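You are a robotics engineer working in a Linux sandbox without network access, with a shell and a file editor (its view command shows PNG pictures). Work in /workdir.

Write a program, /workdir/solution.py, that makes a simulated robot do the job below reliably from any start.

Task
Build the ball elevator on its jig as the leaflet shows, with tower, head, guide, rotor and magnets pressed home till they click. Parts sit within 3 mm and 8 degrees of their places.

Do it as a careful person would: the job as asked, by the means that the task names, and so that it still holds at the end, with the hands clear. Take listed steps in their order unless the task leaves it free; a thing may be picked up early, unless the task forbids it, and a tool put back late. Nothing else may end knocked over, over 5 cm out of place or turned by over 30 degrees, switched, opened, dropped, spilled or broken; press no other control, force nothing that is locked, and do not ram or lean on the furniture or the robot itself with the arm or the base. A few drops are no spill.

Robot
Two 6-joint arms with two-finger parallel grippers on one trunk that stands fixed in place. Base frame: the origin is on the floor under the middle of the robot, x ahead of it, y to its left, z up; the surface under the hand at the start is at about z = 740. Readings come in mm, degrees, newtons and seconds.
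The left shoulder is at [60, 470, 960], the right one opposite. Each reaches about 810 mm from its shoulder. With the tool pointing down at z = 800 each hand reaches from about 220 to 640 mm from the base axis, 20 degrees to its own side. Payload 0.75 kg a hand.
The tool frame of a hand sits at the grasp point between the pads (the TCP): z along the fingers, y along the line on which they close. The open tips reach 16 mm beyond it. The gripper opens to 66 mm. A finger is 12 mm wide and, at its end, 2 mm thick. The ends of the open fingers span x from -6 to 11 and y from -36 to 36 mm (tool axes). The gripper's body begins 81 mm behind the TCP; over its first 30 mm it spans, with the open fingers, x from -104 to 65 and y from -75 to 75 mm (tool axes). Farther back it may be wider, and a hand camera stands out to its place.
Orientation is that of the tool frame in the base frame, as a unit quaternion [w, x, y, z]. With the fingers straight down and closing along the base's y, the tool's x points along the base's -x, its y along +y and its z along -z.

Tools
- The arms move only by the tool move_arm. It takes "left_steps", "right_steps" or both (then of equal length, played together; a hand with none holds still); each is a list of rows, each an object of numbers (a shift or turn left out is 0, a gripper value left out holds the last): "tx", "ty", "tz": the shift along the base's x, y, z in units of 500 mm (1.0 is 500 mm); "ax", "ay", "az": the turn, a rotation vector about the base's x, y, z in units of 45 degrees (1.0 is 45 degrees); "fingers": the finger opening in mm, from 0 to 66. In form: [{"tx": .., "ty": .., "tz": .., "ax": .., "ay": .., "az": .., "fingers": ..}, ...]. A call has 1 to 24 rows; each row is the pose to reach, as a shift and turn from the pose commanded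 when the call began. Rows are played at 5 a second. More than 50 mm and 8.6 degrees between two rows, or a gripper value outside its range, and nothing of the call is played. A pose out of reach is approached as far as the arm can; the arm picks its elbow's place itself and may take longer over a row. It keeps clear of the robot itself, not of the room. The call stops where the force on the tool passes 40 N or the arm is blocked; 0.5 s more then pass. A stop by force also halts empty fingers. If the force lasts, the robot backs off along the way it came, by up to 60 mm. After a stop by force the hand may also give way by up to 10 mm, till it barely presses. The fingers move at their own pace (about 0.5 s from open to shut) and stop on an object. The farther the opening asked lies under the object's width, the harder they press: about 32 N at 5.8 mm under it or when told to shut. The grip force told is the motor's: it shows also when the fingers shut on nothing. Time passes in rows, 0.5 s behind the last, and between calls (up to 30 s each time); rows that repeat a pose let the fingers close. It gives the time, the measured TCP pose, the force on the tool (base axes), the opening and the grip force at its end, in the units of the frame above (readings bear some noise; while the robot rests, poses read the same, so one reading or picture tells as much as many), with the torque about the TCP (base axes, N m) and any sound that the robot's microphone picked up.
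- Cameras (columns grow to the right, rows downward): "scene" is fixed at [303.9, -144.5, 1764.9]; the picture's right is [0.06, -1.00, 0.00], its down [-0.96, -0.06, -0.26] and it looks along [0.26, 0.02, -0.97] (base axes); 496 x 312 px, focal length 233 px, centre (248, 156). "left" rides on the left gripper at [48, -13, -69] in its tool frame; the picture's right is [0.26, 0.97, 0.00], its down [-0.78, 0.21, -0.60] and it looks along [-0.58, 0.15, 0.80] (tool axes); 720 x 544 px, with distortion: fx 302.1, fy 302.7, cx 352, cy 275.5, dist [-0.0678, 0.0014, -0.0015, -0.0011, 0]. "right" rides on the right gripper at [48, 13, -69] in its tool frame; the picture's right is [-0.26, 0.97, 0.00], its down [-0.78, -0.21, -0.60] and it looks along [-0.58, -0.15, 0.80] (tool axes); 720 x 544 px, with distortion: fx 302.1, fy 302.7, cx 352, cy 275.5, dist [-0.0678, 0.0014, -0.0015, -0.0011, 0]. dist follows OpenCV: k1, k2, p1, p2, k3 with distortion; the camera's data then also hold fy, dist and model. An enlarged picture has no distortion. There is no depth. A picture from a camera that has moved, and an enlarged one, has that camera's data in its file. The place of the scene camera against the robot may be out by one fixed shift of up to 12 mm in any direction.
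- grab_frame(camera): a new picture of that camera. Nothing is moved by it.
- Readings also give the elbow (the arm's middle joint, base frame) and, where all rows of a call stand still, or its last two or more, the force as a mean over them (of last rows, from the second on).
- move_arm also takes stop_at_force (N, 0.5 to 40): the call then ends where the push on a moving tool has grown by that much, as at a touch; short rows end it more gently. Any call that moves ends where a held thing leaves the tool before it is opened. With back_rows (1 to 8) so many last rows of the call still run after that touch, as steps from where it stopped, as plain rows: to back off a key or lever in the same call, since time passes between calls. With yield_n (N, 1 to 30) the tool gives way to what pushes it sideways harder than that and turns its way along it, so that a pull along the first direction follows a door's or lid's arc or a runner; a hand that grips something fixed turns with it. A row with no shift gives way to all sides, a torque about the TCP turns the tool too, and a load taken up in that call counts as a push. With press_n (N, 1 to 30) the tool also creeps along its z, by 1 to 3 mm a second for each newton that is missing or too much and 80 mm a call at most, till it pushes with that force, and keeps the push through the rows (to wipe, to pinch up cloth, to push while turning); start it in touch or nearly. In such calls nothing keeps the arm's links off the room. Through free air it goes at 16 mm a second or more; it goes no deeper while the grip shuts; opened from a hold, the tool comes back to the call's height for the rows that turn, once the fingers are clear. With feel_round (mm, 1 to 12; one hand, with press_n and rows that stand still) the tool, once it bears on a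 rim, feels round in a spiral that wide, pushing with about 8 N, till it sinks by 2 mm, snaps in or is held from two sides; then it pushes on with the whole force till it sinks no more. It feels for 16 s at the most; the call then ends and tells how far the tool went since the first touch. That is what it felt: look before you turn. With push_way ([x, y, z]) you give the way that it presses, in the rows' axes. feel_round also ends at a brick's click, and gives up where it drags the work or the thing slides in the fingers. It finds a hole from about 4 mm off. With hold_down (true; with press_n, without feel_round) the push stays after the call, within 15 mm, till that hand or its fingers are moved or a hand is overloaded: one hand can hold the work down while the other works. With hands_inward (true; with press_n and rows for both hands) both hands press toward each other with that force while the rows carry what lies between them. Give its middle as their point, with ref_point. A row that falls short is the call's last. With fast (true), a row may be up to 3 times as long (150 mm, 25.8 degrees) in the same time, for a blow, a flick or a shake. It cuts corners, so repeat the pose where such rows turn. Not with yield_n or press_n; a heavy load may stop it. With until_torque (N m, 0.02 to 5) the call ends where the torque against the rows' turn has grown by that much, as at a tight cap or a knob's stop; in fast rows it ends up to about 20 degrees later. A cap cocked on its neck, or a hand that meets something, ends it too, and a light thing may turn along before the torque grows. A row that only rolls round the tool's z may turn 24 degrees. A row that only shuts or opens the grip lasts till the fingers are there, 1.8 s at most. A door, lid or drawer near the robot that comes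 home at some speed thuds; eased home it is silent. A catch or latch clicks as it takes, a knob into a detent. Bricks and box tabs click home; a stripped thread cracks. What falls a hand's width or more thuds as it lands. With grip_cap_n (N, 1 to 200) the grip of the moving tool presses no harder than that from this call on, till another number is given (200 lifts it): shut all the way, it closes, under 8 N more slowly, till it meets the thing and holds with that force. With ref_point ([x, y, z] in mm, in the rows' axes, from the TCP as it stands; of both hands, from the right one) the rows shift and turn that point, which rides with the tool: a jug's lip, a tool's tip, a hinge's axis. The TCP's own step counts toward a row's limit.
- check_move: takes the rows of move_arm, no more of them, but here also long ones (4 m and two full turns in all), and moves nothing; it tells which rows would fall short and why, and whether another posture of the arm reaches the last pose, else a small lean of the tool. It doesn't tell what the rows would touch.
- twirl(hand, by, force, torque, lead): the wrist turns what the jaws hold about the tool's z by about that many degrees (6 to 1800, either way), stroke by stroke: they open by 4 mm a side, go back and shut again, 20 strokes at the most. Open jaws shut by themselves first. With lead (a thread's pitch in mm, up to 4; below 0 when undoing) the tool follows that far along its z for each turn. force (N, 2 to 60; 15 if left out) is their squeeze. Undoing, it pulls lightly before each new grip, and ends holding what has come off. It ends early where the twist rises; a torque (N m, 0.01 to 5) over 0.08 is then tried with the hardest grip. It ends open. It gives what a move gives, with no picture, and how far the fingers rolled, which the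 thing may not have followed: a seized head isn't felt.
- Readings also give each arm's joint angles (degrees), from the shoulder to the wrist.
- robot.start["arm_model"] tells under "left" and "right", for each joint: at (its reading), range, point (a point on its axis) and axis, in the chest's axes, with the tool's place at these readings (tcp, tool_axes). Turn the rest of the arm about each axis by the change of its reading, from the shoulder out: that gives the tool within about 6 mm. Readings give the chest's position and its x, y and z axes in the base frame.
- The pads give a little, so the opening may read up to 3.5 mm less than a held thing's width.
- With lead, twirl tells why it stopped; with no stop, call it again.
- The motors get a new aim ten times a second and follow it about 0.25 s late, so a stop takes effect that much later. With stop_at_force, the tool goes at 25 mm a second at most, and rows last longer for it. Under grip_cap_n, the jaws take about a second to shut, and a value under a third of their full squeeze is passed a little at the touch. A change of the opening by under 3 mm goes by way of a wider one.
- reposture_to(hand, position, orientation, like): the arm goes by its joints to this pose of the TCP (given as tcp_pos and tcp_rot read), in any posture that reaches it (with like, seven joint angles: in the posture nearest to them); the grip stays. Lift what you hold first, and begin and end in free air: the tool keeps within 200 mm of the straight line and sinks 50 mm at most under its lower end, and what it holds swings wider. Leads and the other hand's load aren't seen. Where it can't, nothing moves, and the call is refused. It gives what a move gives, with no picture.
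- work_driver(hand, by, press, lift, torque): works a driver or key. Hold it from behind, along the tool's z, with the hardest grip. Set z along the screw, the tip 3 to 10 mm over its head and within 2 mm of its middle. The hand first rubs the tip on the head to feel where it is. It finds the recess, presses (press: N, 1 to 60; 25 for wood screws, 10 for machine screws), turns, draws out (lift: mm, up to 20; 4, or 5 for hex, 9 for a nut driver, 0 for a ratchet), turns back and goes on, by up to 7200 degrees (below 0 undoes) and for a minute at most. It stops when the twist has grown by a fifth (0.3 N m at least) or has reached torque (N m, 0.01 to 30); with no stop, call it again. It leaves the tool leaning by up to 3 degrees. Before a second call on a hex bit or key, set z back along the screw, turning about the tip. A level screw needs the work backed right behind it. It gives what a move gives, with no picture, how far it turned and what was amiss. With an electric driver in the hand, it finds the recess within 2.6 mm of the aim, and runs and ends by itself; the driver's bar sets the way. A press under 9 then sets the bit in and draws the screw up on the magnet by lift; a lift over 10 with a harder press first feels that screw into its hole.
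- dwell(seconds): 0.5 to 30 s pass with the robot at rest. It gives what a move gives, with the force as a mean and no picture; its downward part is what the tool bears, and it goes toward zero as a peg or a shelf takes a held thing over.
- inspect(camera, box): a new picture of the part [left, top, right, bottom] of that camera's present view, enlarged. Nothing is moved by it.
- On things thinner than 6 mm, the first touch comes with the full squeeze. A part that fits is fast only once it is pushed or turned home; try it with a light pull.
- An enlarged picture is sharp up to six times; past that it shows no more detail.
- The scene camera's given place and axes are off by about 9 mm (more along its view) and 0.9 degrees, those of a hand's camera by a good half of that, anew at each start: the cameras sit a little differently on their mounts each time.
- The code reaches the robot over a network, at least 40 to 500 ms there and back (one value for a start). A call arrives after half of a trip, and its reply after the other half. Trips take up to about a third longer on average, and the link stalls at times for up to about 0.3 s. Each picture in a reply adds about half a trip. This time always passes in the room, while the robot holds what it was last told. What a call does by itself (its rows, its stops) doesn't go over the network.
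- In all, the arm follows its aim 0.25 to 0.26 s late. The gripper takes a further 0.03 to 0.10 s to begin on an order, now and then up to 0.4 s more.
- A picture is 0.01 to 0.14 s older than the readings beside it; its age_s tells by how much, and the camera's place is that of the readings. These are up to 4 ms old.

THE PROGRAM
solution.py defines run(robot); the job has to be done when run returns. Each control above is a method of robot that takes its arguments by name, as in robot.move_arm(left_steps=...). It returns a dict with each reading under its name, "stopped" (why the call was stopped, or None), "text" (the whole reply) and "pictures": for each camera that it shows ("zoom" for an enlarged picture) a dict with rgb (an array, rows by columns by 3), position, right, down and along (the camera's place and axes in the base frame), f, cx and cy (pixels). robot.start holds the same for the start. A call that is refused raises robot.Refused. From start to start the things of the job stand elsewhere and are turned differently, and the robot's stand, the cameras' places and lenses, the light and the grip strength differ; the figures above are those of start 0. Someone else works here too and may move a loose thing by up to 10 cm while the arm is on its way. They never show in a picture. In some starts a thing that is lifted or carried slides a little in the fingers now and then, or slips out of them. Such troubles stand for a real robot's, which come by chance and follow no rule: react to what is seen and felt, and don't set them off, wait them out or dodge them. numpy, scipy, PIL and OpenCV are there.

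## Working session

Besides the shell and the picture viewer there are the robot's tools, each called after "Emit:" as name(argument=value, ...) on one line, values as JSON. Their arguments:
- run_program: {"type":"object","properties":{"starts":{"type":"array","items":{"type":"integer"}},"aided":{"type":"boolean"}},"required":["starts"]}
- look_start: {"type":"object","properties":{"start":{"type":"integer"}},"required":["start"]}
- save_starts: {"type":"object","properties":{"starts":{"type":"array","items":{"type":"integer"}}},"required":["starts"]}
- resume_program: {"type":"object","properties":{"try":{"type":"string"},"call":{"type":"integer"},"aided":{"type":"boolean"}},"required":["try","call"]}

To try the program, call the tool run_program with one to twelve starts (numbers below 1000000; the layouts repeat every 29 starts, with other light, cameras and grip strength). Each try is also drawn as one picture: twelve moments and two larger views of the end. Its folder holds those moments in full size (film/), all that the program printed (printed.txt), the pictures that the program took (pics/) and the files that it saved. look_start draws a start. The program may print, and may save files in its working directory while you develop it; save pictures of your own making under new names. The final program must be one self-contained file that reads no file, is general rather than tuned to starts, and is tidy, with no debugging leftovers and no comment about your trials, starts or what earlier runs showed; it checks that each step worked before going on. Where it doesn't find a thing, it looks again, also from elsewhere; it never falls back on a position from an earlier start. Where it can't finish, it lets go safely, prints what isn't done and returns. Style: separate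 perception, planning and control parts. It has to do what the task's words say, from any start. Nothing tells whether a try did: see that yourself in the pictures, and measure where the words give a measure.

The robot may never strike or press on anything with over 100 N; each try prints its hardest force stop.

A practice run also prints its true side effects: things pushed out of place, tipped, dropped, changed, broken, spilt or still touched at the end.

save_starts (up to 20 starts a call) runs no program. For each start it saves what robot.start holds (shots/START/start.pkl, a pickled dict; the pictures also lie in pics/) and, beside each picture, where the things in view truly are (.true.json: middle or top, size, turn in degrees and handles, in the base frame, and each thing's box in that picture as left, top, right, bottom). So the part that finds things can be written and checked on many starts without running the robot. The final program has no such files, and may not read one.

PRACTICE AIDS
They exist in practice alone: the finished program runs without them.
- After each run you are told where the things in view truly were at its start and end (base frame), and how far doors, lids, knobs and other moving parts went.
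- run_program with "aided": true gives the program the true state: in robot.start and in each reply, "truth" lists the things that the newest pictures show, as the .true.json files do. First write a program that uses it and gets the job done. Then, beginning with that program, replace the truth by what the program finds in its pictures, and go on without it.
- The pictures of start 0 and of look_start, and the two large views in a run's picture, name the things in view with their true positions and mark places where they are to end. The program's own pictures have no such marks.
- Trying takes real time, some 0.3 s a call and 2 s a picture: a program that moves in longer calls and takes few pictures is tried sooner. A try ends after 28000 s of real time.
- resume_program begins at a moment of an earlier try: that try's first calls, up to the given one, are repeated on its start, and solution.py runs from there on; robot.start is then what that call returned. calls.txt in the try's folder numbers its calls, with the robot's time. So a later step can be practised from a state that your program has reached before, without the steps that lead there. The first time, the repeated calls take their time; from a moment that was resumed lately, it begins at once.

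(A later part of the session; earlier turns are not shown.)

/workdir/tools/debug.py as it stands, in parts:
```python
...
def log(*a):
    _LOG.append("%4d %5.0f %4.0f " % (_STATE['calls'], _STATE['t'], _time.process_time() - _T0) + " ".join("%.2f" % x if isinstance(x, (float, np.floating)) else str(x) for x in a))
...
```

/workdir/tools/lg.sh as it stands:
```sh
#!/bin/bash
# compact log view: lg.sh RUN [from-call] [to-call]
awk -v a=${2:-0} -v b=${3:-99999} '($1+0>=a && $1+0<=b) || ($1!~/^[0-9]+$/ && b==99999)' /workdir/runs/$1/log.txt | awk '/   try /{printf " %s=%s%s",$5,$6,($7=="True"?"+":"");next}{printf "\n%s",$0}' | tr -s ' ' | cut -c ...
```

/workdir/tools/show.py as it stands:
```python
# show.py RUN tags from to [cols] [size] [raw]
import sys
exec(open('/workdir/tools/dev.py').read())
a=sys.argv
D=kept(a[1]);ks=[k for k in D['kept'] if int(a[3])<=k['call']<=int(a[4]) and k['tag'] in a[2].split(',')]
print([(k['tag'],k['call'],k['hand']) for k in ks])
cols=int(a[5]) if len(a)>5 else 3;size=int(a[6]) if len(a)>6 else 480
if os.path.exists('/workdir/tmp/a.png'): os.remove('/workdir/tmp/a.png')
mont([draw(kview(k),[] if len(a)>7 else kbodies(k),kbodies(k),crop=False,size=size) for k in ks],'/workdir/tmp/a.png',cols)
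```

Emit:
run_program(starts=[3,4,6,8,9,10,11,13,14,15,17,18])

```text
start 3: the program ran to its end; ended at 2704 s after 1472 calls; force stops 0; side effects: none; picture: runs/045_start3/film.png
truly, at the start (base frame, mm): elevator jig middle [523.0, 2.0, 747.0], turned -133.0 degrees; elevator foot middle [308.0, -53.0, 747.0], turned 71.0 degrees; motor cover middle [671.0, -326.0, 745.0], turned -99.0 degrees; gear motor middle [487.0, -237.0, 752.0], turned -30.0 degrees; elevator tower middle [389.0, -174.0, 780.0], turned 143.0 degrees; chute head middle [612.0, -185.0, 772.0], turned -109.0 degrees; curved ball guide middle [436.0, 196.0, 753.0], turned 7.0 degrees; three-armed rotor middle [327.0, 87.0, 751.0], turned 165.0 degrees; rod magnet middle [439.0, 254.0, 751.0], turned 170.0 degrees; rod magnet middle [363.0, 209.0, 751.0], turned -11.0 degrees; rotor parts tray middle [426.0, 258.0, 746.0], turned -90.0 degrees; elevator parts tray middle [435.0, -240.0, 749.0], turned -90.0 degrees
truly, at the end (base frame, mm): elevator jig middle [438.0, -18.0, 747.0], turned -95.0 degrees; elevator foot middle [438.0, -18.0, 756.0], turned -95.0 degrees; motor cover middle [435.0, -54.0, 823.0], turned -95.0 degrees; gear motor middle [437.0, -27.0, 826.0], turned 80.0 degrees; elevator tower middle [436.0, -40.0, 790.0], turned -95.0 degrees; chute head middle [439.0, -34.0, 851.0], turned -95.0 degrees; curved ball guide middle [443.0, -18.0, 886.0], turned -95.0 degrees; three-armed rotor middle [429.0, -2.0, 831.0], turned -6.0 degrees; rod magnet middle [483.0, 24.0, 759.0], turned 173.0 degrees; rod magnet middle [480.0, -7.0, 848.0], turned -5.0 degrees; rod magnet middle [439.0, -5.0, 778.0], turned 176.0 degrees; elevator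 parts tray middle [435.0, -240.0, 749.0], turned -90.0 degrees; rotor parts tray middle [426.0, 258.0, 746.0], turned -90.0 degrees
Starting a step over: the fingers missed the magnet
Starting a step over: the magnet can't be found
['1 magnet not in'] 2 setbacks; cpu 225 MB 277 real 2995

start 4: the program ran to its end; ended at 1104 s after 506 calls; force stops 0; side effects: none; picture: runs/045_start4/film.png
truly, at the start (base frame, mm): elevator jig middle [329.0, -53.0, 747.0], turned 108.0 degrees; elevator foot middle [584.0, -60.0, 747.0], turned -107.0 degrees; motor cover middle [393.0, -463.0, 745.0], turned 67.0 degrees; gear motor middle [474.0, -272.0, 752.0], turned -29.0 degrees; elevator tower middle [493.0, -113.0, 776.0], turned 130.0 degrees; chute head middle [572.0, -168.0, 772.0], turned 28.0 degrees; curved ball guide middle [613.0, 312.0, 753.0], turned 114.0 degrees; three-armed rotor middle [392.0, 245.0, 755.0], turned -157.0 degrees; rod magnet middle [589.0, 136.0, 747.0], turned 30.0 degrees; rod magnet middle [436.0, 53.0, 747.0], turned 139.0 degrees; rod magnet middle [566.0, 70.0, 747.0], turned 21.0 degrees; rotor parts tray middle [390.0, 190.0, 746.0], turned -95.0 degrees; elevator parts tray middle [423.0, -277.0, 749.0], turned -88.0 degrees
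truly, at the end (base frame, mm): elevator jig middle [382.0, -38.0, 747.0], turned 107.0 degrees; elevator foot middle [584.0, -60.0, 747.0], turned -107.0 degrees; motor cover middle [393.0, -463.0, 745.0], turned 67.0 degrees; gear motor middle [474.0, -272.0, 752.0], turned -29.0 degrees; elevator tower middle [493.0, -113.0, 776.0], turned 130.0 degrees; chute head middle [572.0, -168.0, 772.0], turned 28.0 degrees; curved ball guide middle [613.0, 312.0, 753.0], turned 114.0 degrees; three-armed rotor middle [392.0, 245.0, 755.0], turned -157.0 degrees; rod magnet middle [589.0, 136.0, 747.0], turned 30.0 degrees; rod magnet middle [436.0, 53.0, 747.0], turned 139.0 degrees; rod magnet middle [566.0, 70.0, 747.0], turned 21.0 degrees; rotor parts tray middle [390.0, 190.0, 746.0], turned -95.0 degrees; elevator parts tray middle [423.0, -277.0, 749.0], turned -88.0 degrees; ball elevator leaflet middle [803.0, 19.0, 873.0], turned -87.0 degrees
Starting a step over: no place to look from
Starting a step over: the foot can't be reached
Starting a step over: the foot can't be reached
Starting a step over: the foot can't be reached
Starting a step over: the foot can't be reached
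Starting a step over: the foot can't be reached
Starting a step over: the foot can't be reached
Starting a step over: the foot can't be reached
Starting a step over: the foot can't be reached
Starting a step over: the foot can't be reached
Starting a step over: the foot can't be reached
['1 foot not in', '1 tower not in', '1 cover not in', '1 motor not in', '1 head not in', '1 guide not in', '1 rotor not in', '3 magnet not in'] 11 setbacks; cpu 173 MB 216 real 1334

start 6: the program ran to its end; ended at 2702 s after 1550 calls; force stops 0; side effects: none; picture: runs/045_start6/film.png
truly, at the start (base frame, mm): elevator jig middle [544.0, 32.0, 747.0], turned 2.0 degrees; elevator foot middle [461.0, -397.0, 747.0], turned 31.0 degrees; motor cover middle [445.0, -234.0, 749.0], turned 145.0 degrees; gear motor middle [478.0, -211.0, 752.0], turned -30.0 degrees; elevator tower middle [576.0, -102.0, 776.0], turned -111.0 degrees; chute head middle [351.0, -49.0, 772.0], turned 125.0 degrees; curved ball guide middle [308.0, 33.0, 753.0], turned -167.0 degrees; three-armed rotor middle [597.0, 365.0, 751.0], turned -92.0 degrees; rod magnet middle [417.0, 186.0, 751.0], turned -102.0 degrees; rod magnet middle [469.0, 234.0, 751.0], turned -107.0 degrees; rod magnet middle [535.0, 292.0, 751.0], turned -159.0 degrees; rotor parts tray middle [431.0, 251.0, 746.0], turned -93.0 degrees; elevator parts tray middle [427.0, -214.0, 749.0], turned -89.0 degrees
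truly, at the end (base frame, mm): elevator jig middle [434.0, 39.0, 747.0], turned 77.0 degrees; elevator foot middle [434.0, 39.0, 756.0], turned 76.0 degrees; motor cover middle [443.0, 74.0, 823.0], turned 77.0 degrees; gear motor middle [437.0, 48.0, 826.0], turned -104.0 degrees; elevator tower middle [439.0, 60.0, 790.0], turned 77.0 degrees; chute head middle [436.0, 54.0, 851.0], turned 77.0 degrees; curved ball guide middle [430.0, 38.0, 886.0], turned 77.0 degrees; three-armed rotor middle [422.0, 26.0, 831.0], turned -12.0 degrees; rod magnet middle [417.0, 188.0, 751.0], turned -102.0 degrees; rod magnet middle [468.0, 235.0, 751.0], turned -108.0 degrees; rod magnet middle [432.0, 27.0, 778.0], turned -14.0 degrees; rotor parts tray middle [431.0, 252.0, 746.0], turned -93.0 degrees; elevator parts tray middle [429.0, -213.0, 749.0], turned -89.0 degrees; ball elevator leaflet middle [829.0, -47.0, 873.0], turned -87.0 degrees
Starting a step over: stopped in row 8 (left hand): the held thing left the tool; the commanded pose is now the measured one
Starting a step over: stopped in row 8 (left hand): the held thing left the tool; the commanded pose is now the measured one
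Starting a step over: the guide didn't go in
['2 magnet not in', "the guide wasn't heard to click"] 3 setbacks; cpu 237 MB 272 real 2904

start 8: the program ran to its end; ended at 2602 s after 1243 calls; force stops 0; side effects: none; picture: runs/045_start8/film.png
truly, at the start (base frame, mm): elevator jig middle [568.0, -97.0, 747.0], turned -6.0 degrees; elevator foot middle [584.0, -261.0, 747.0], turned 83.0 degrees; motor cover middle [524.0, -416.0, 743.0], turned -173.0 degrees; gear motor middle [487.0, -287.0, 752.0], turned -30.0 degrees; elevator tower middle [289.0, -141.0, 776.0], turned -122.0 degrees; chute head middle [384.0, -264.0, 776.0], turned 179.0 degrees; curved ball guide middle [364.0, -143.0, 753.0], turned 179.0 degrees; three-armed rotor middle [334.0, -19.0, 751.0], turned 161.0 degrees; rod magnet middle [424.0, 123.0, 751.0], turned -16.0 degrees; rod magnet middle [574.0, 27.0, 747.0], turned -120.0 degrees; rod magnet middle [353.0, 290.0, 751.0], turned -116.0 degrees; elevator parts tray middle [435.0, -290.0, 749.0], turned -90.0 degrees; rotor parts tray middle [389.0, 197.0, 746.0], turned -76.0 degrees
truly, at the end (base frame, mm): elevator jig middle [444.0, -49.0, 747.0], turned -87.0 degrees; elevator foot middle [443.0, -49.0, 756.0], turned -87.0 degrees; motor cover middle [445.0, -85.0, 823.0], turned -87.0 degrees; gear motor middle [444.0, -57.0, 826.0], turned 92.0 degrees; elevator tower middle [445.0, -70.0, 790.0], turned -87.0 degrees; chute head middle [446.0, -63.0, 851.0], turned -87.0 degrees; curved ball guide middle [448.0, -46.0, 885.0], turned -87.0 degrees; three-armed rotor middle [432.0, -33.0, 831.0], turned 1.0 degrees; rod magnet middle [402.0, -35.0, 849.0], turned 3.0 degrees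; rod magnet middle [484.0, -31.0, 848.0], turned 3.0 degrees; rod magnet middle [442.0, -36.0, 778.0], turned 179.0 degrees; elevator parts tray middle [435.0, -290.0, 749.0], turned -90.0 degrees; rotor parts tray middle [389.0, 197.0, 746.0], turned -76.0 degrees
Starting a step over: the guide didn't go in
[] 1 setbacks; cpu 202 MB 295 real 2720

start 9: the program ran to its end; ended at 2700 s after 1641 calls; force stops 0; side effects: none; picture: runs/045_start9/film.png
truly, at the start (base frame, mm): elevator jig middle [527.0, 19.0, 747.0], turned -164.0 degrees; elevator foot middle [589.0, -385.0, 747.0], turned 77.0 degrees; motor cover middle [546.0, -93.0, 745.0], turned -103.0 degrees; gear motor middle [487.0, -237.0, 752.0], turned -31.0 degrees; elevator tower middle [438.0, -379.0, 776.0], turned 63.0 degrees; chute head middle [364.0, -275.0, 776.0], turned 22.0 degrees; curved ball guide middle [677.0, 301.0, 753.0], turned 75.0 degrees; three-armed rotor middle [458.0, 263.0, 755.0], turned 83.0 degrees; rod magnet middle [550.0, 150.0, 747.0], turned 116.0 degrees; rod magnet middle [411.0, 102.0, 745.0], turned 5.0 degrees; rod magnet middle [366.0, -8.0, 747.0], turned 116.0 degrees; rotor parts tray middle [435.0, 230.0, 746.0], turned -90.0 degrees; elevator parts tray middle [435.0, -240.0, 749.0], turned -90.0 degrees
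truly, at the end (base frame, mm): elevator jig middle [440.0, -13.0, 747.0], turned -89.0 degrees; elevator foot middle [441.0, -13.0, 756.0], turned -89.0 degrees; motor cover middle [441.0, -49.0, 823.0], turned -89.0 degrees; gear motor middle [440.0, -22.0, 826.0], turned 90.0 degrees; elevator tower middle [441.0, -35.0, 790.0], turned -89.0 degrees; chute head middle [442.0, -28.0, 851.0], turned -89.0 degrees; curved ball guide middle [445.0, -12.0, 886.0], turned -89.0 degrees; three-armed rotor middle [440.0, 2.0, 814.0], turned 83.0 degrees; rod magnet middle [440.0, 0.0, 778.0], turned -180.0 degrees; rod magnet middle [702.0, 122.0, 745.0], turned 53.0 degrees; rod magnet middle [366.0, -8.0, 747.0], turned 116.0 degrees; rotor parts tray middle [435.0, 231.0, 746.0], turned -90.0 degrees; elevator parts tray middle [435.0, -240.0, 749.0], turned -90.0 degrees; ball elevator leaflet middle [784.0, -32.0, 873.0], turned -99.0 degrees
['2 magnet not in', "the rotor wasn't heard to click", "the guide wasn't heard to click", "the magnet wasn't heard to click", "the head wasn't heard to click", "the tower wasn't heard to click"] 0 setbacks; cpu 250 MB 265 real 3094

start 10: the program ran to its end; ended at 2702 s after 1546 calls; force stops 1, the hardest at 40 N; side effects: tall magnet2 is still touched; picture: runs/045_start10/film.png
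truly, at the start (base frame, mm): elevator jig middle [468.0, -75.0, 747.0], turned -153.0 degrees; elevator foot middle [434.0, -292.0, 751.0], turned -57.0 degrees; motor cover middle [342.0, -405.0, 745.0], turned 84.0 degrees; gear motor middle [537.0, -287.0, 752.0], turned -31.0 degrees; elevator tower middle [610.0, -395.0, 776.0], turned -132.0 degrees; chute head middle [635.0, -72.0, 772.0], turned -31.0 degrees; curved ball guide middle [543.0, 396.0, 753.0], turned -84.0 degrees; three-armed rotor middle [474.0, 233.0, 755.0], turned -52.0 degrees; rod magnet middle [655.0, 242.0, 747.0], turned 136.0 degrees; rod magnet middle [669.0, 283.0, 747.0], turned -72.0 degrees; rod magnet middle [338.0, 169.0, 747.0], turned -141.0 degrees; rotor parts tray middle [483.0, 170.0, 746.0], turned -93.0 degrees; elevator parts tray middle [485.0, -290.0, 749.0], turned -90.0 degrees
truly, at the end (base frame, mm): elevator jig middle [414.0, -63.0, 747.0], turned -92.0 degrees; elevator foot middle [414.0, -63.0, 756.0], turned -92.0 degrees; motor cover middle [413.0, -99.0, 823.0], turned -91.0 degrees; gear motor middle [414.0, -72.0, 826.0], turned 89.0 degrees; elevator tower middle [413.0, -85.0, 790.0], turned -91.0 degrees; chute head middle [415.0, -77.0, 851.0], turned -91.0 degrees; curved ball guide middle [418.0, -58.0, 885.0], turned -90.0 degrees; three-armed rotor middle [424.0, -47.0, 830.0], turned -178.0 degrees; rod magnet middle [415.0, -54.0, 763.0], turned 180.0 degrees; rod magnet middle [434.0, 61.0, 871.0], turned -128.0 degrees; rod magnet middle [338.0, 169.0, 747.0], turned -141.0 degrees; rotor parts tray middle [492.0, 127.0, 746.0], turned -93.0 degrees; elevator parts tray middle [484.0, -290.0, 749.0], turned -90.0 degrees; ball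 elevator leaflet middle [869.0, -7.0, 873.0], turned -101.0 degrees
Starting a step over: the motor has left the fingers
Starting a step over: stopped in row 1 (right hand): the held thing left the tool; the commanded pose is now the measured one
Starting a step over: stopped in row 7 (left hand): the force on the tool passed its limit at 40 N (the readings are from after the stop); the commanded pose is now the measured one
Starting a step over: a catch has let go
Starting a step over: a catch has let go
Starting a step over: nowhere to take the magnet as it is held
Starting a step over: nowhere to take the magnet as it is held
Starting a step over: nowhere to take the magnet as it is held
['3 magnet not in', "the rotor wasn't heard to click", "the guide wasn't heard to click", "the tower wasn't heard to click", "the head wasn't heard to click"] 8 setbacks; cpu 247 MB 308 real 2974

start 11: the program ran to its end; ended at 2702 s after 1577 calls; force stops 0; side effects: none; picture: runs/045_start11/film.png
truly, at the start (base frame, mm): elevator jig middle [539.0, -13.0, 747.0], turned -78.0 degrees; elevator foot middle [371.0, -214.0, 751.0], turned -101.0 degrees; motor cover middle [487.0, -356.0, 747.0], turned 90.0 degrees; gear motor middle [487.0, -237.0, 752.0], turned -31.0 degrees; elevator tower middle [335.0, -94.0, 776.0], turned -106.0 degrees; chute head middle [328.0, -20.0, 772.0], turned 36.0 degrees; curved ball guide middle [397.0, 323.0, 754.0], turned 149.0 degrees; three-armed rotor middle [368.0, 221.0, 755.0], turned -51.0 degrees; rod magnet middle [459.0, 97.0, 747.0], turned -3.0 degrees; rod magnet middle [514.0, 126.0, 745.0], turned -3.0 degrees; rod magnet middle [575.0, 171.0, 747.0], turned 59.0 degrees; rotor parts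 tray middle [432.0, 251.0, 746.0], turned -86.0 degrees; elevator parts tray middle [435.0, -240.0, 749.0], turned -90.0 degrees
truly, at the end (base frame, mm): elevator jig middle [482.0, -30.0, 747.0], turned -83.0 degrees; elevator foot middle [483.0, -30.0, 756.0], turned -84.0 degrees; motor cover middle [486.0, -66.0, 823.0], turned -84.0 degrees; gear motor middle [484.0, -39.0, 826.0], turned 96.0 degrees; elevator tower middle [485.0, -52.0, 790.0], turned -84.0 degrees; chute head middle [486.0, -45.0, 851.0], turned -84.0 degrees; curved ball guide middle [487.0, -29.0, 886.0], turned -83.0 degrees; three-armed rotor middle [491.0, -14.0, 831.0], turned -173.0 degrees; rod magnet middle [459.0, 97.0, 747.0], turned -3.0 degrees; rod magnet middle [514.0, 126.0, 745.0], turned -3.0 degrees; rod magnet middle [482.0, -12.0, 766.0], turned 130.0 degrees; elevator parts tray middle [435.0, -240.0, 749.0], turned -90.0 degrees; rotor parts tray middle [434.0, 251.0, 746.0], turned -86.0 degrees; ball elevator leaflet middle [821.0, 85.0, 873.0], turned -84.0 degrees
Starting a step over: the tower didn't go in
Starting a step over: stopped in row 8 (right hand): the held thing left the tool; the commanded pose is now the measured one
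Starting a step over: the motor has left the fingers
Starting a step over: stopped in row 1 (left hand): the held thing left the tool; the commanded pose is now the measured one
['3 magnet not in', "the rotor wasn't heard to click", "the guide wasn't heard to click", "the head wasn't heard to click"] 4 setbacks; cpu 238 MB 298 real 2919

start 13: the program ran to its end; ended at 2703 s after 1398 calls; force stops 0; side effects: none; picture: runs/045_start13/film.png
truly, at the start (base frame, mm): elevator jig middle [367.0, -54.0, 747.0], turned 29.0 degrees; elevator foot middle [406.0, -275.0, 751.0], turned 5.0 degrees; motor cover middle [352.0, -179.0, 747.0], turned -90.0 degrees; gear motor middle [487.0, -287.0, 752.0], turned -30.0 degrees; elevator tower middle [362.0, -436.0, 776.0], turned -92.0 degrees; chute head middle [437.0, -450.0, 772.0], turned 56.0 degrees; curved ball guide middle [638.0, -87.0, 753.0], turned -79.0 degrees; three-armed rotor middle [384.0, 163.0, 755.0], turned 164.0 degrees; rod magnet middle [636.0, 187.0, 747.0], turned -63.0 degrees; rod magnet middle [534.0, 64.0, 747.0], turned 70.0 degrees; rod magnet middle [511.0, -69.0, 747.0], turned 33.0 degrees; elevator parts tray middle [435.0, -290.0, 749.0], turned -90.0 degrees; rotor parts tray middle [404.0, 215.0, 746.0], turned -101.0 degrees
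truly, at the end (base frame, mm): elevator jig middle [364.0, -42.0, 747.0], turned 60.0 degrees; elevator foot middle [364.0, -41.0, 756.0], turned 60.0 degrees; motor cover middle [383.0, -10.0, 823.0], turned 60.0 degrees; gear motor middle [369.0, -34.0, 826.0], turned -122.0 degrees; elevator tower middle [375.0, -23.0, 790.0], turned 60.0 degrees; chute head middle [371.0, -27.0, 851.0], turned 60.0 degrees; curved ball guide middle [360.0, -40.0, 886.0], turned 60.0 degrees; three-armed rotor middle [348.0, -50.0, 831.0], turned -29.0 degrees; rod magnet middle [359.0, -53.0, 763.0], turned -63.0 degrees; rod magnet middle [322.0, -34.0, 849.0], turned 138.0 degrees; elevator parts tray middle [447.0, -287.0, 749.0], turned -92.0 degrees; rotor parts tray middle [404.0, 215.0, 746.0], turned -101.0 degrees
['1 magnet not in'] 0 setbacks; cpu 269 MB 305 real 2854

start 14: the program ran to its end; ended at 2149 s after 1201 calls; force stops 0; side effects: none; picture: runs/045_start14/film.png
truly, at the start (base frame, mm): elevator jig middle [454.0, -145.0, 747.0], turned 9.0 degrees; elevator foot middle [370.0, -506.0, 747.0], turned 139.0 degrees; motor cover middle [638.0, -401.0, 745.0], turned -30.0 degrees; gear motor middle [487.0, -337.0, 752.0], turned -30.0 degrees; elevator tower middle [571.0, -165.0, 776.0], turned 83.0 degrees; chute head middle [613.0, 144.0, 772.0], turned -62.0 degrees; curved ball guide middle [423.0, 108.0, 753.0], turned 156.0 degrees; three-armed rotor middle [381.0, 220.0, 755.0], turned 118.0 degrees; rod magnet middle [583.0, 270.0, 747.0], turned -37.0 degrees; rod magnet middle [363.0, -58.0, 747.0], turned -8.0 degrees; rod magnet middle [332.0, -68.0, 747.0], turned -82.0 degrees; elevator parts tray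 middle [435.0, -340.0, 749.0], turned -90.0 degrees; rotor parts tray middle [408.0, 179.0, 746.0], turned -75.0 degrees
truly, at the end (base frame, mm): elevator jig middle [424.0, -134.0, 747.0], turned -43.0 degrees; elevator foot middle [424.0, -135.0, 756.0], turned -43.0 degrees; motor cover middle [451.0, -159.0, 823.0], turned -43.0 degrees; gear motor middle [431.0, -140.0, 826.0], turned 136.0 degrees; elevator tower middle [440.0, -149.0, 790.0], turned -43.0 degrees; chute head middle [436.0, -143.0, 851.0], turned -42.0 degrees; curved ball guide middle [425.0, -129.0, 885.0], turned -43.0 degrees; three-armed rotor middle [420.0, -116.0, 830.0], turned -132.0 degrees; rod magnet middle [416.0, -126.0, 778.0], turned -124.0 degrees; rod magnet middle [385.0, -153.0, 848.0], turned -133.0 degrees; rod magnet middle [441.0, -94.0, 848.0], turned -143.0 degrees; elevator parts tray middle [435.0, -340.0, 749.0], turned -90.0 degrees
Starting a step over: the cover didn't go in
Starting a step over: the guide can't be reached
Starting a step over: the guide can't be reached
Starting a step over: the guide can't be reached
Starting a step over: the guide can't be reached
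[] 5 setbacks; cpu 183 MB 382 real 2270

start 15: the program ran to its end; ended at 2701 s after 1637 calls; force stops 0; side effects: tall tower is still touched; tall magnet1 is still touched; picture: runs/045_start15/film.png
truly, at the start (base frame, mm): elevator jig middle [464.0, 20.0, 747.0], turned -100.0 degrees; elevator foot middle [410.0, -288.0, 751.0], turned -109.0 degrees; motor cover middle [283.0, -120.0, 745.0], turned 83.0 degrees; gear motor middle [487.0, -237.0, 752.0], turned -31.0 degrees; elevator tower middle [480.0, -389.0, 776.0], turned -148.0 degrees; chute head middle [291.0, -23.0, 772.0], turned 119.0 degrees; curved ball guide middle [526.0, 203.0, 755.0], turned -94.0 degrees; three-armed rotor middle [366.0, 182.0, 755.0], turned 53.0 degrees; rod magnet middle [350.0, 54.0, 747.0], turned 17.0 degrees; rod magnet middle [718.0, 414.0, 747.0], turned -168.0 degrees; rotor parts tray middle [435.0, 230.0, 746.0], turned -90.0 degrees; elevator parts tray middle [435.0, -240.0, 749.0], turned -90.0 degrees
truly, at the end (base frame, mm): elevator jig middle [464.0, 20.0, 747.0], turned -100.0 degrees; elevator foot middle [464.0, 19.0, 756.0], turned -100.0 degrees; motor cover middle [458.0, -16.0, 823.0], turned -99.0 degrees; gear motor middle [463.0, 11.0, 826.0], turned 80.0 degrees; elevator tower middle [460.0, -2.0, 790.0], turned -99.0 degrees; chute head middle [464.0, 8.0, 851.0], turned -99.0 degrees; curved ball guide middle [470.0, 28.0, 884.0], turned -100.0 degrees; three-armed rotor middle [466.0, 32.0, 810.0], turned 80.0 degrees; rod magnet middle [469.0, 39.0, 778.0], turned 170.0 degrees; rod magnet middle [507.0, 30.0, 845.0], turned 170.0 degrees; rod magnet middle [466.0, 30.0, 768.0], turned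 62.0 degrees; rotor parts tray middle [436.0, 229.0, 746.0], turned -90.0 degrees; elevator parts tray middle [435.0, -240.0, 749.0], turned -90.0 degrees; ball elevator leaflet middle [784.0, -5.0, 873.0], turned -80.0 degrees
Starting a step over: the fingers missed the magnet
Starting a step over: the fingers missed the magnet
Starting a step over: the fingers missed the magnet
Starting a step over: the left arm can't go straight there
Starting a step over: the left arm can't go straight there
['2 magnet not in'] 5 setbacks; cpu 305 MB 297 real 3130

start 17: the program ran to its end; ended at 2700 s after 1379 calls; force stops 0; side effects: none; picture: runs/045_start17/film.png
truly, at the start (base frame, mm): elevator jig middle [475.0, -5.0, 747.0], turned -90.0 degrees; elevator foot middle [397.0, -247.0, 751.0], turned 16.0 degrees; motor cover middle [308.0, -2.0, 745.0], turned -29.0 degrees; gear motor middle [477.0, -231.0, 752.0], turned -30.0 degrees; elevator tower middle [596.0, -357.0, 776.0], turned -55.0 degrees; chute head middle [584.0, 109.0, 772.0], turned -171.0 degrees; curved ball guide middle [291.0, 109.0, 753.0], turned 140.0 degrees; three-armed rotor middle [431.0, 345.0, 755.0], turned 3.0 degrees; rod magnet middle [575.0, 194.0, 747.0], turned 169.0 degrees; rod magnet middle [688.0, 290.0, 747.0], turned 123.0 degrees; rod magnet middle [567.0, 41.0, 747.0], turned -83.0 degrees; elevator parts tray middle [425.0, -234.0, 749.0], turned -90.0 degrees; rotor parts tray middle [439.0, 312.0, 746.0], turned -92.0 degrees
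truly, at the end (base frame, mm): elevator jig middle [475.0, -5.0, 747.0], turned -90.0 degrees; elevator foot middle [475.0, -5.0, 756.0], turned -90.0 degrees; motor cover middle [476.0, -41.0, 823.0], turned -89.0 degrees; gear motor middle [475.0, -14.0, 826.0], turned 88.0 degrees; elevator tower middle [475.0, -27.0, 790.0], turned -90.0 degrees; chute head middle [477.0, -20.0, 851.0], turned -90.0 degrees; curved ball guide middle [480.0, -4.0, 886.0], turned -90.0 degrees; three-armed rotor middle [465.0, 10.0, 831.0], turned 0.0 degrees; rod magnet middle [434.0, 9.0, 849.0], turned 11.0 degrees; rod magnet middle [475.0, 8.0, 778.0], turned 178.0 degrees; rod magnet middle [515.0, 10.0, 849.0], turned -1.0 degrees; elevator parts tray middle [425.0, -234.0, 749.0], turned -90.0 degrees; rotor parts tray middle [439.0, 312.0, 746.0], turned -92.0 degrees; ball elevator leaflet middle [826.0, -89.0, 873.0], turned -102.0 degrees
Starting a step over: the magnet can't be found
Starting a step over: the magnet can't be found
['2 magnet not in'] 2 setbacks; cpu 228 MB 286 real 2870

start 18: the program ran to its end; ended at 2344 s after 1310 calls; force stops 0; side effects: none; picture: runs/045_start18/film.png
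truly, at the start (base frame, mm): elevator jig middle [326.0, -190.0, 747.0], turned -53.0 degrees; elevator foot middle [510.0, -220.0, 747.0], turned -87.0 degrees; motor cover middle [523.0, -374.0, 749.0], turned -122.0 degrees; gear motor middle [487.0, -437.0, 752.0], turned -30.0 degrees; elevator tower middle [283.0, -368.0, 776.0], turned -15.0 degrees; chute head middle [390.0, -590.0, 772.0], turned 170.0 degrees; curved ball guide middle [627.0, -95.0, 753.0], turned -172.0 degrees; three-armed rotor middle [400.0, 41.0, 755.0], turned -65.0 degrees; rod magnet middle [502.0, 210.0, 747.0], turned 176.0 degrees; rod magnet middle [462.0, 121.0, 751.0], turned -37.0 degrees; rod magnet middle [643.0, -327.0, 747.0], turned -113.0 degrees; rotor parts tray middle [435.0, 30.0, 746.0], turned -90.0 degrees; elevator parts tray middle [435.0, -440.0, 749.0], turned -90.0 degrees
truly, at the end (base frame, mm): elevator jig middle [326.0, -190.0, 747.0], turned -53.0 degrees; elevator foot middle [326.0, -190.0, 756.0], turned -53.0 degrees; motor cover middle [348.0, -219.0, 823.0], turned -53.0 degrees; gear motor middle [332.0, -197.0, 826.0], turned 0.0 degrees; elevator tower middle [339.0, -207.0, 790.0], turned -53.0 degrees; chute head middle [337.0, -201.0, 851.0], turned -53.0 degrees; curved ball guide middle [627.0, -95.0, 753.0], turned -172.0 degrees; three-armed rotor middle [400.0, 41.0, 755.0], turned -65.0 degrees; rod magnet middle [502.0, 210.0, 747.0], turned 176.0 degrees; rod magnet middle [462.0, 121.0, 751.0], turned -37.0 degrees; rod magnet middle [643.0, -327.0, 747.0], turned -113.0 degrees; elevator parts tray middle [437.0, -439.0, 749.0], turned -90.0 degrees; black ball middle [517.0, 611.0, 751.0], turned 0.0 degrees; ball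 rest middle [517.0, 632.0, 744.0], turned 0.0 degrees; black ball middle [517.0, 653.0, 751.0], turned 0.0 degrees
Starting a step over: the guide can't be found
Starting a step over: the guide can't be found
Starting a step over: the guide can't be found
Starting a step over: the guide can't be found
Starting a step over: the guide can't be found
Starting a step over: the guide can't be found
Starting a step over: the guide can't be found
Starting a step over: the guide can't be found
Starting a step over: the guide can't be found
Starting a step over: the guide can't be found
Starting a step over: the guide can't be found
['1 guide not in', '1 rotor not in', '3 magnet not in'] 11 setbacks; cpu 142 MB 214 real 2235
```

```bash
cd /workdir && cat > tools/ov.py <<'EOF'
# overview of a run: ov.py RUN [from] [to]
import sys,re
a=sys.argv+['0','99999'][len(sys.argv)-2:];out=[];ne=0
for l in open(f'/workdir/runs/{a[1]}/log.txt'):
    w=l.split()
    if len(w)<4 or not w[0].isdigit() or not int(a[2])<=int(w[0])<=int(a[3]): continue
    c,t,k=w[0],w[1],w[3]
    if k in('PICK','PRESS','RAKE','MISSED'): out.append(f'| {c}@{t} {k[:5].lower()} {w[4][:3]}'+(w[5][0].upper() if k=='PICK' else ''))
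    elif k=='SLIDE': out.append(f'| {c}@{t} slide')
    elif k=='SET': out.append('down')
    elif k=='SETBACK': out.append(f'!{c} '+' '.join(w[4:]).replace('the ','')[:26]+'!')
    elif k=='FED': out.append('h'+re.findall(r'-?\d+\.\d*',l)[2])
    elif k=='try' and w[4]=='>>': out.append(w[5])
print(' '.join(out))
EOF
for s in 8 14 17 3 13 9; do echo "== $s"; python3 tools/ov.py 045_start$s; done
```

```text
== 8
| 168@409 slide | 212@500 pick fooR h0.6 | 259@590 pick towL SNAP h0.3 | 307@676 rake cov | 329@722 pick covR down | 359@787 pick covL h0.2 | 406@874 pick motR h0.6 | 461@976 pick heaR SNAP h0.1 | 512@1073 pick guiR POP h8. SNAP h8.2 POP h8.1 SNAP h8.5 POP h8.4 SNAP POP h5.4 SNAP !588 guide didn't go in! SNAP h0.4 | 638@1301 pick rotL SNAP h-1.2 | 707@1430 pick magL SNAP h0.5 | 771@1548 pick magL h6. h5.5 h5.5 SNAP h-0.2 | 866@1711 pick magL SNAP h-0.4 | 955@1924 press mag POP SNAP | 1011@2056 press mag POP SNAP | 1055@2145 press hea POP | 1100@2244 press tow SNAP | 1139@2348 press mag POP SNAP | 1183@2434 press hea
== 14
| 163@338 slide | 206@410 pick fooR h0.8 | 255@493 pick towR SNAP h-0.3 | 304@570 pick covR down | 335@629 pick covR h20.7 h20.6 h20.8 h20.8 h20.8 h19.7 !482 cover didn't go in! h-0.5 | 557@964 pick motR h0.3 | 610@1048 pick heaL SNAP h0.4 !676 guide can't be reached! !697 guide can't be reached! !718 guide can't be reached! !739 guide can't be reached! | 759@1354 rake gui | 791@1413 pick guiR SNAP h0.2 | 835@1481 pick rotL | 839@1490 misse rot | 845@1502 pick rotL SNAP h-0. | 915@1616 pick magL down | 945@1678 pick magL SNAP h-3.8 | 1017@1795 pick magL SNAP h-0.2 | 1090@1922 pick magL down | 1121@1985 pick magL SNAP h-0.
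== 17
| 167@387 pick fooR | 172@407 misse foo | 193@450 pick fooR h0.4 | 241@535 pick towR SNAP h-0.2 | 290@630 pick covL h-0. | 341@724 pick motR h12.5 h8. h0.1 | 420@851 pick heaL SNAP h0.3 | 471@946 pick guiL down | 499@998 pick guiL down | 528@1057 pick guiL SNAP h-0. | 573@1139 pick rotL SNAP h-0.9 | 640@1252 pick magL SNAP h-1.2 | 711@1386 press rot | 750@1461 pick magL h5.4 h5.8 h5.4 h5.5 SNAP h0. | 863@1646 pick magL SNAP h0.1 | 944@1827 press mag | 985@1906 press hea | 1017@1963 press mag !1203 magnet can't be found! !1372 magnet can't be found!
== 3
| 168@370 slide | 210@445 pick fooR h0.7 | 254@514 pick towR SNAP h0.2 | 301@584 pick covR | 305@595 misse cov | 327@644 rake cov | 349@692 rake cov | 373@750 pick covR down | 404@812 pick covL h1. | 453@894 pick motR h8.5 h9.9 h8.5 h0.7 | 569@1064 pick heaR SNAP h0.4 | 615@1134 pick guiL SNAP h0. | 659@1205 pick rotL SNAP h-0.9 | 728@1314 pick magL h1. SNAP h-0.2 | 804@1436 pick magL h6.8 h5.9 h6.2 h1. POP SNAP h0.9 THUD | 936@1662 press mag !966 fingers missed magnet! | 1009@1837 press hea | 1041@1899 press rot | 1082@1974 press rot | 1123@2046 press gui POP SNAP | 1145@2086 press tow | 1207@2222 pick magL SNAP h-0.2 | 1272@2328 press rot | 1313@2398 press rot | 1353@2469 press rot !1455 magnet can't be found!
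== 13
| 163@366 slide | 209@451 pick fooR h0.6 | 261@536 pick towR SNAP h0.2 | 307@609 pick covR down | 336@671 pick covR h0.1 | 393@760 pick motR h8.1 h-0.1 | 467@878 pick heaR h7.9 SNAP h0.1 | 551@1005 pick guiR down | 580@1056 pick guiR down | 610@1118 pick guiR SNAP h1. | 656@1192 pick rotR h7.8 SNAP h0. | 734@1323 pick magL down | 766@1397 pick magR down | 801@1475 pick magR down | 832@1549 pick magR down | 863@1625 pick magR h-2.4 h-3.1 h-3.6 | 959@1818 press hea | 1008@1934 press mag | 1031@2011 press mag | 1036@2033 press mag | 1040@2042 pick magR h6.1 h5.6 SNAP h-0.3 | 1128@2181 press mag | 1171@2259 pick magR h5.6 h5.9 SNAP h-0.
== 9
| 164@330 slide | 197@394 slide | 231@451 slide | 272@516 pick fooR h0.4 | 322@590 pick towR SNAP h-0. | 368@651 pick covR down | 401@717 pick covL h0.1 | 455@793 pick motR h0.8 | 504@862 pick heaR SNAP h0.7 | 546@920 pick guiL down | 580@981 pick guiL down | 613@1040 pick guiL h2.5 h0.9 SNAP POP h1. | 681@1124 press hea | 710@1167 press gui SNAP | 735@1209 pick rotL SNAP h-1.2 | 804@1308 pick magL SNAP h-1.4 | 870@1407 pick magL h0.5 h0.3 POP h0.8 | 958@1518 press mag | 999@1587 press hea | 1028@1633 press rot | 1069@1703 press mag | 1112@1774 press gui POP SNAP | 1135@1811 press tow | 1161@1852 press mag | 1217@1961 press mag | 1260@2039 press hea POP SNAP | 1291@2086 press mag | 1334@2154 press hea POP SNAP | 1363@2197 press tow | 1390@2238 press gui POP SNAP | 1413@2276 press rot | 1471@2385 press tow | 1538@2516 press mag POP SNAP | 1575@2585 press rot | 1615@2650 press gui POP SNAP | 1637@2686 pick magL
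```

```bash
cd /workdir && for s in 6 10 11 15 18 4; do echo "== $s"; python3 tools/ov.py 045_start$s; done
```

```text
== 6
| 175@370 slide | 212@435 slide | 250@502 slide | 295@580 pick fooR h0.3 | 343@661 pick towR down | 395@774 pick towL !407 stopped in row 8 (left han! | 446@872 pick towL !459 stopped in row 8 (left han! | 495@974 pick towL SNAP h0.4 | 542@1046 pick covR h-0.2 | 600@1140 pick motR h8.5 h8.1 h-0.2 | 691@1275 pick heaL SNAP h0.7 | 737@1344 pick guiR down | 783@1437 pick guiL h2.3 h2.2 h2.2 h2.2 h2.2 POP h2.2 SNAP !885 guide didn't go in! h2.1 h2.1 POP SNAP h2.2 SNAP h2.1 | 971@1685 pick rotL down | 1004@1744 pick rotL down | 1035@1806 pick rotR h7.9 h7.8 h8.2 SNAP h0.3 | 1133@1946 pick magL down | 1166@2014 pick magR down | 1193@2069 pick magR down | 1221@2123 pick magR down | 1250@2186 pick magR down | 1278@2240 pick magR h8.8 SNAP POP h0.5 | 1357@2363 press hea POP SNAP | 1388@2415 press gui SNAP POP | 1412@2458 press tow | 1438@2502 press mag | 1479@2574 press hea | 1507@2620 press rot | 1549@2698 press gui
== 10
| 167@342 slide | 210@414 pick fooR h0.3 | 253@478 pick towR SNAP h0.2 | 298@536 pick covR down | 328@600 pick covL h1.8 h-5.3 down | 411@732 pick covL h19. h-0.6 | 488@840 pick motR !502 motor has left fingers! !503 stopped in row 1 (right ha! | 539@936 pick motR down | 570@994 pick motR h-0.4 | 618@1076 pick heaR SNAP h-0. | 668@1157 pick guiL down | 700@1212 pick guiL SNAP h0.2 | 745@1285 pick rotL SNAP h-1.2 | 814@1392 pick magL down | 844@1458 pick magL SNAP h-0.3 | 908@1552 pick magL h7.6 !967 stopped in row 7 (left han! down | 1001@1722 press mag POP | 1059@1837 press hea | 1157@2007 pick magL POP h5. !1214 a catch has let go! down | 1246@2168 press hea | 1275@2219 press gui POP SNAP | 1299@2261 press tow | 1326@2308 press rot |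 1365@2372 press hea | 1393@2417 press gui | 1422@2466 pick magL h5.9 POP h9. !1486 a catch has let go! !1502 nowhere to take magnet as ! !1517 nowhere to take magnet as ! !1536 nowhere to take magnet as !
== 11
| 166@332 slide | 200@396 pick fooR h1.7 h1.8 h1.8 h0.4 | 292@512 pick towR h25.8 h25.8 h19.9 h7.4 h7.3 h7.4 !388 tower didn't go in! down | 422@717 pick towR SNAP h0.1 | 468@786 pick covR down | 496@836 pick covR down | 524@889 pick covR down | 553@940 pick covR h-0.2 | 605@1019 pick motR | 610@1032 misse mot | 616@1045 pick motR !629 stopped in row 8 (right ha! | 668@1158 pick motR down | 698@1220 pick motR down | 727@1275 pick motL !739 motor has left fingers! !740 stopped in row 1 (left han! | 776@1371 pick motL h-0.1 | 824@1441 pick heaR SNAP h0.9 | 868@1508 pick guiL down | 898@1561 pick guiL SNAP h0.1 | 942@1631 pick rotL SNAP h-1.3 | 1010@1733 pick magL down | 1037@1786 pick magL down | 1065@1836 pick magL down | 1093@1885 pick magL h0.7 h-0.9 POP h0.4 | 1195@2032 press hea | 1275@2191 press gui POP SNAP | 1303@2240 press tow | 1329@2282 press rot | 1369@2349 press hea | 1398@2396 press gui POP SNAP | 1422@2438 press tow | 1450@2484 press rot | 1489@2552 press hea | 1518@2600 press gui POP SNAP | 1541@2640 press tow | 1567@2682 press rot
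== 15
| 167@319 pick fooR h0.5 | 213@387 pick towR SNAP h0.3 | 262@446 pick covL h-0.1 | 320@530 pick motR h0.9 | 373@601 pick heaR SNAP h-0.1 | 422@663 pick guiL SNAP h-0.1 | 473@731 pick rotL SNAP h-0.4 | 539@825 pick magL down | 568@880 pick magL SNAP h-1.3 | 653@1012 pick magL h5.8 h0.3 h0.4 h0.5 | 775@1198 press rot | 836@1320 press mag !869 fingers missed magnet! | 892@1429 press mag !921 fingers missed magnet! | 959@1564 press mag !989 fingers missed magnet! | 1029@1719 press mag | 1109@1870 pick magL h6.1 h5.4 SNAP h0.3 | 1204@2003 pick magL down | 1235@2056 pick magL h11.9 !1286 left arm can't go straight! down | 1319@2189 press mag | 1359@2243 pick magL h5.9 h5.4 h8.7 !1433 left arm can't go straight! down | 1466@2407 press mag POP | 1522@2507 press hea | 1595@2640 pick magL
== 18
| 218@406 pick fooR h0.3 | 271@486 pick towR SNAP h-0.2 | 316@542 pick covR h-0.2 | 375@630 pick motR h7.3 h7.5 h-0.2 | 474@768 pick heaR SNAP h0.2 !580 guide can't be found! !653 guide can't be found! !726 guide can't be found! !799 guide can't be found! !872 guide can't be found! !945 guide can't be found! !1018 guide can't be found! !1091 guide can't be found! !1164 guide can't be found! !1237 guide can't be found! !1310 guide can't be found!
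== 4
!238 no place to look from! !414 foot can't be reached! !425 foot can't be reached! !436 foot can't be reached! !446 foot can't be reached! !456 foot can't be reached! !466 foot can't be reached! !476 foot can't be reached! !486 foot can't be reached! !496 foot can't be reached! !506 foot can't be reached!
```

```bash
cd /workdir && F='grep -vE SAVED|glance|route'; W=330 tools/lg.sh 045_start13 863 1040 | $F | cut -c1-300 | head -42
```

```text
 863 1625 150 poses magnet [0.82 0.82 0.82 0.34 0.34]
 863 1625 150 pinpoint magnet 0.82 [0.2, 0.15] [ 374.03 -224.16 744. ] rise -0.92
 863 1625 161 PICK magnet right [-0.5 0. -0.87] [0. 1. 0.] 10
 875 1662 162 gripped magnet 8.60 10 [-0.55 0.34 -0.25 0.08 0.05 -0.55] q=36/85
 877 1664 162 hold magnet 8.60 [ 1.4 0.3 -0.5 0. 0.2 0. ] q=83/81
 882 1674 163 line up 0.78 [-0.4 0.5 0.7] q=90/87
 888 1682 165 line up 0.80 [-0.5 0.8 0.6] [ 0.1 -0. -0.6 0.4 -0.4 -0. ] ma2=78 ma0=50 ma1=85
 888 1682 165 STEADY tower 1.52 [-0.77 0. -0.64] [ 0. 0. 36.]
 892 1692 166 line up 0.85 [0.3 0.4 0.7] t=-.3,-.3,1.0
 896 1698 166 line up 0.89 [1.1 0. 1. ] t=-.5,.4,.3
 900 1707 167 gripped tower 41.20 42 [ 1.08 -0.46 -0.26 0.15 0.18 0.15] q=86/87
 904 1708 167 line up 0.81 [-0.4 0.8 0.4] t=.2,-.2,-.9 e=-.1,.2,-.1 e=.2,.4,-2.1 q=85/87
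 910 1715 168 line up 0.80 [-0.6 0.8 0.5] 0N=3.8/0.2/0.1 0N=2.6/0.8/0.2 0N=2.1/0.7/0.1 2N=-0.5/0.2/0.1 1N=-2.3/0.4/0.0 1N=-3.2/0.3/0.1 q=93/91
 920 1726 168 line up 0.75 [-0.7 0.8 0.5] 
 920 1726 168 FED magnet [-0.6 0. -2.4 0.5 -0.5 -0.4] 4 0 0N=-3.1/0.9/0.1 q=94/92
 925 1731 169 line up 0.77 [-0.7 0.9 0.6] 
 925 1731 169 FED magnet [-1.2 0. -3.1 0.5 -0.4 -0.6] 4 0 0N=-3.9/1.1/0.1 q=93/92
 930 1736 170 line up 0.75 [-0.8 1.1 0.6] 
 930 1736 170 FED magnet [-1.5 -0.1 -3.6 0.7 -0.4 -0.7] 4 0
 941 1764 174 audit 4 rot 94 z1.5 2.1/2 mot -1 z-2.1 2.5/6 gui 85 z0.0 0.3/1 foo 86 z-0.3 0.5/1 mag 32 z1.1 1.1/12 hea 77 z1.2 1.3/4 cov 91 z0.2 0.5/1 tow 83 z0.1 0.2/1
 959 1818 180 audit 4 rot 99 z-0.2 0.2/2 mot 69 z-0.9 1.1/4 gui 91 z-0.1 0.5/0 foo 93 z-0.3 0.4/0 mag 44 z4.0 4.2/13 hea 85 z1.2 1.3/4 cov 97 z0.1 0.1/1 tow 84 z0.2 0.3/0
 959 1818 180 PRESS head [1.28 1.15]
 964 1835 181 line up 0.81 [ 0.9 -0.9 0.6] t=1.6,-.2,1.6 t=.4,-.3,.3
 969 1843 182 line up 0.83 [ 0.6 -1. 0.2] mo0=32 t=-.4,-.3,-.2
 973 1852 182 gripped head 39.30 40.15 [-0.1 0.59 0. -0.07 -0.08 -0.12] 0N=0.2/0.2 2N=-0.6/0.2 2N=-0.8/0.2 4N=-1.1/0.4 7N=-1.0/0.2 11N=-1.1/0.4 15N=-1.4/0.3 20N=-1.3/0.4
 990 1881 184 audit 4 rot 95 z1.3 1.4/2 mot 40 z-0.2 1.3/3 gui 83 z-0.0 0.2/0 foo 87 z-0.2 0.2/1 mag 35 z-5.8 6.0/16 hea 82 z0.4 0.4/0 cov 91 z0.4 0.6/1 tow 88 z-0.1 0.2/0
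1008 1934 188 audit 4 rot 98 z-0.0 0.2/2 mot 69 z-0.2 0.6/3 gui 92 z-0.0 0.5/1 foo 91 z-0.2 0.3/1 mag 44 z-6.3 6.8/31 hea 86 z0.4 0.4/0 cov 93 z0.2 0.3/1 tow 85 z0.1 0.1/0
1008 1934 191 PRESS magnet [inf inf]
1013 1956 193 audit 4 rot 94 z-0.1 0.2/1 mot -1 z-0.1 0.6/2 gui 81 z-0.0 0.1/0 foo 87 z-0.2 0.2/1 mag 38 z-5.8 6.0/16 hea 80 z0.3 0.4/0 cov 90 z0.4 0.5/1 tow 85 z0.1 0.1/0
1031 2011 198 audit 4 rot 99 z0.1 0.7/3 mot 64 z-0.3 0.6/4 gui 92 z-0.0 0.5/0 foo 91 z-0.3 0.3/0 mag 59 z-6.2 7.3/32 hea 82 z0.3 0.4/0 cov 93 z0.2 0.4/1 tow 80 z0.1 0.2/0
1031 2011 201 PRESS magnet [inf inf]
1036 2033 202 audit 4 rot 95 z1.7 2.0/3 mot -1 z-0.8 1.5/4 gui 78 z0.0 0.1/0 foo 86 z-0.3 0.3/1 mag 57 z-5.5 6.5/23 hea 79 z0.4 0.6/1 cov 90 z0.6 0.7/1 tow 85 z-0.1 0.2/0
1036 2033 204 PRESS magnet [inf inf]
1040 2042 206 audit 4 rot 92 z1.4 1.4/2 mot 56 z-0.3 1.0/2 gui 81 z0.1 0.2/0 foo 87 z-0.3 0.3/1 mag 62 z-5.5 6.5/23 hea 80 z0.4 0.6/0 cov 91 z0.5 0.6/1 tow 83 z-0.1 0.2/0
1040 2042 211 PICK magnet right [-0.17 0. -0.98] [0. 1. 0.] 10
```

```bash
cd /workdir && export OMP_NUM_THREADS=1; python3 tools/show.py 045_start13 line,audit 885 959 5 380
```

```text
[('line', 888, 'right'), ('line', 888, 'right'), ('line', 888, 'left'), ('line', 892, 'left'), ('line', 892, 'left'), ('line', 896, 'left'), ('line', 896, 'left'), ('line', 904, 'right'), ('line', 904, 'right'), ('line', 910, 'right'), ('line', 910, 'right'), ('line', 920, 'right'), ('line', 920, 'right'), ('line', 925, 'right'), ('line', 925, 'right'), ('line', 930, 'right'), ('line', 930, 'right'), ('audit', 941, 'left'), ('audit', 941, 'right'), ('audit', 959, 'left'), ('audit', 959, 'right'), ('audit', 959, 'left'), ('audit', 959, 'right'), ('audit', 959, 'left'), ('audit', 959, 'right')]
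```

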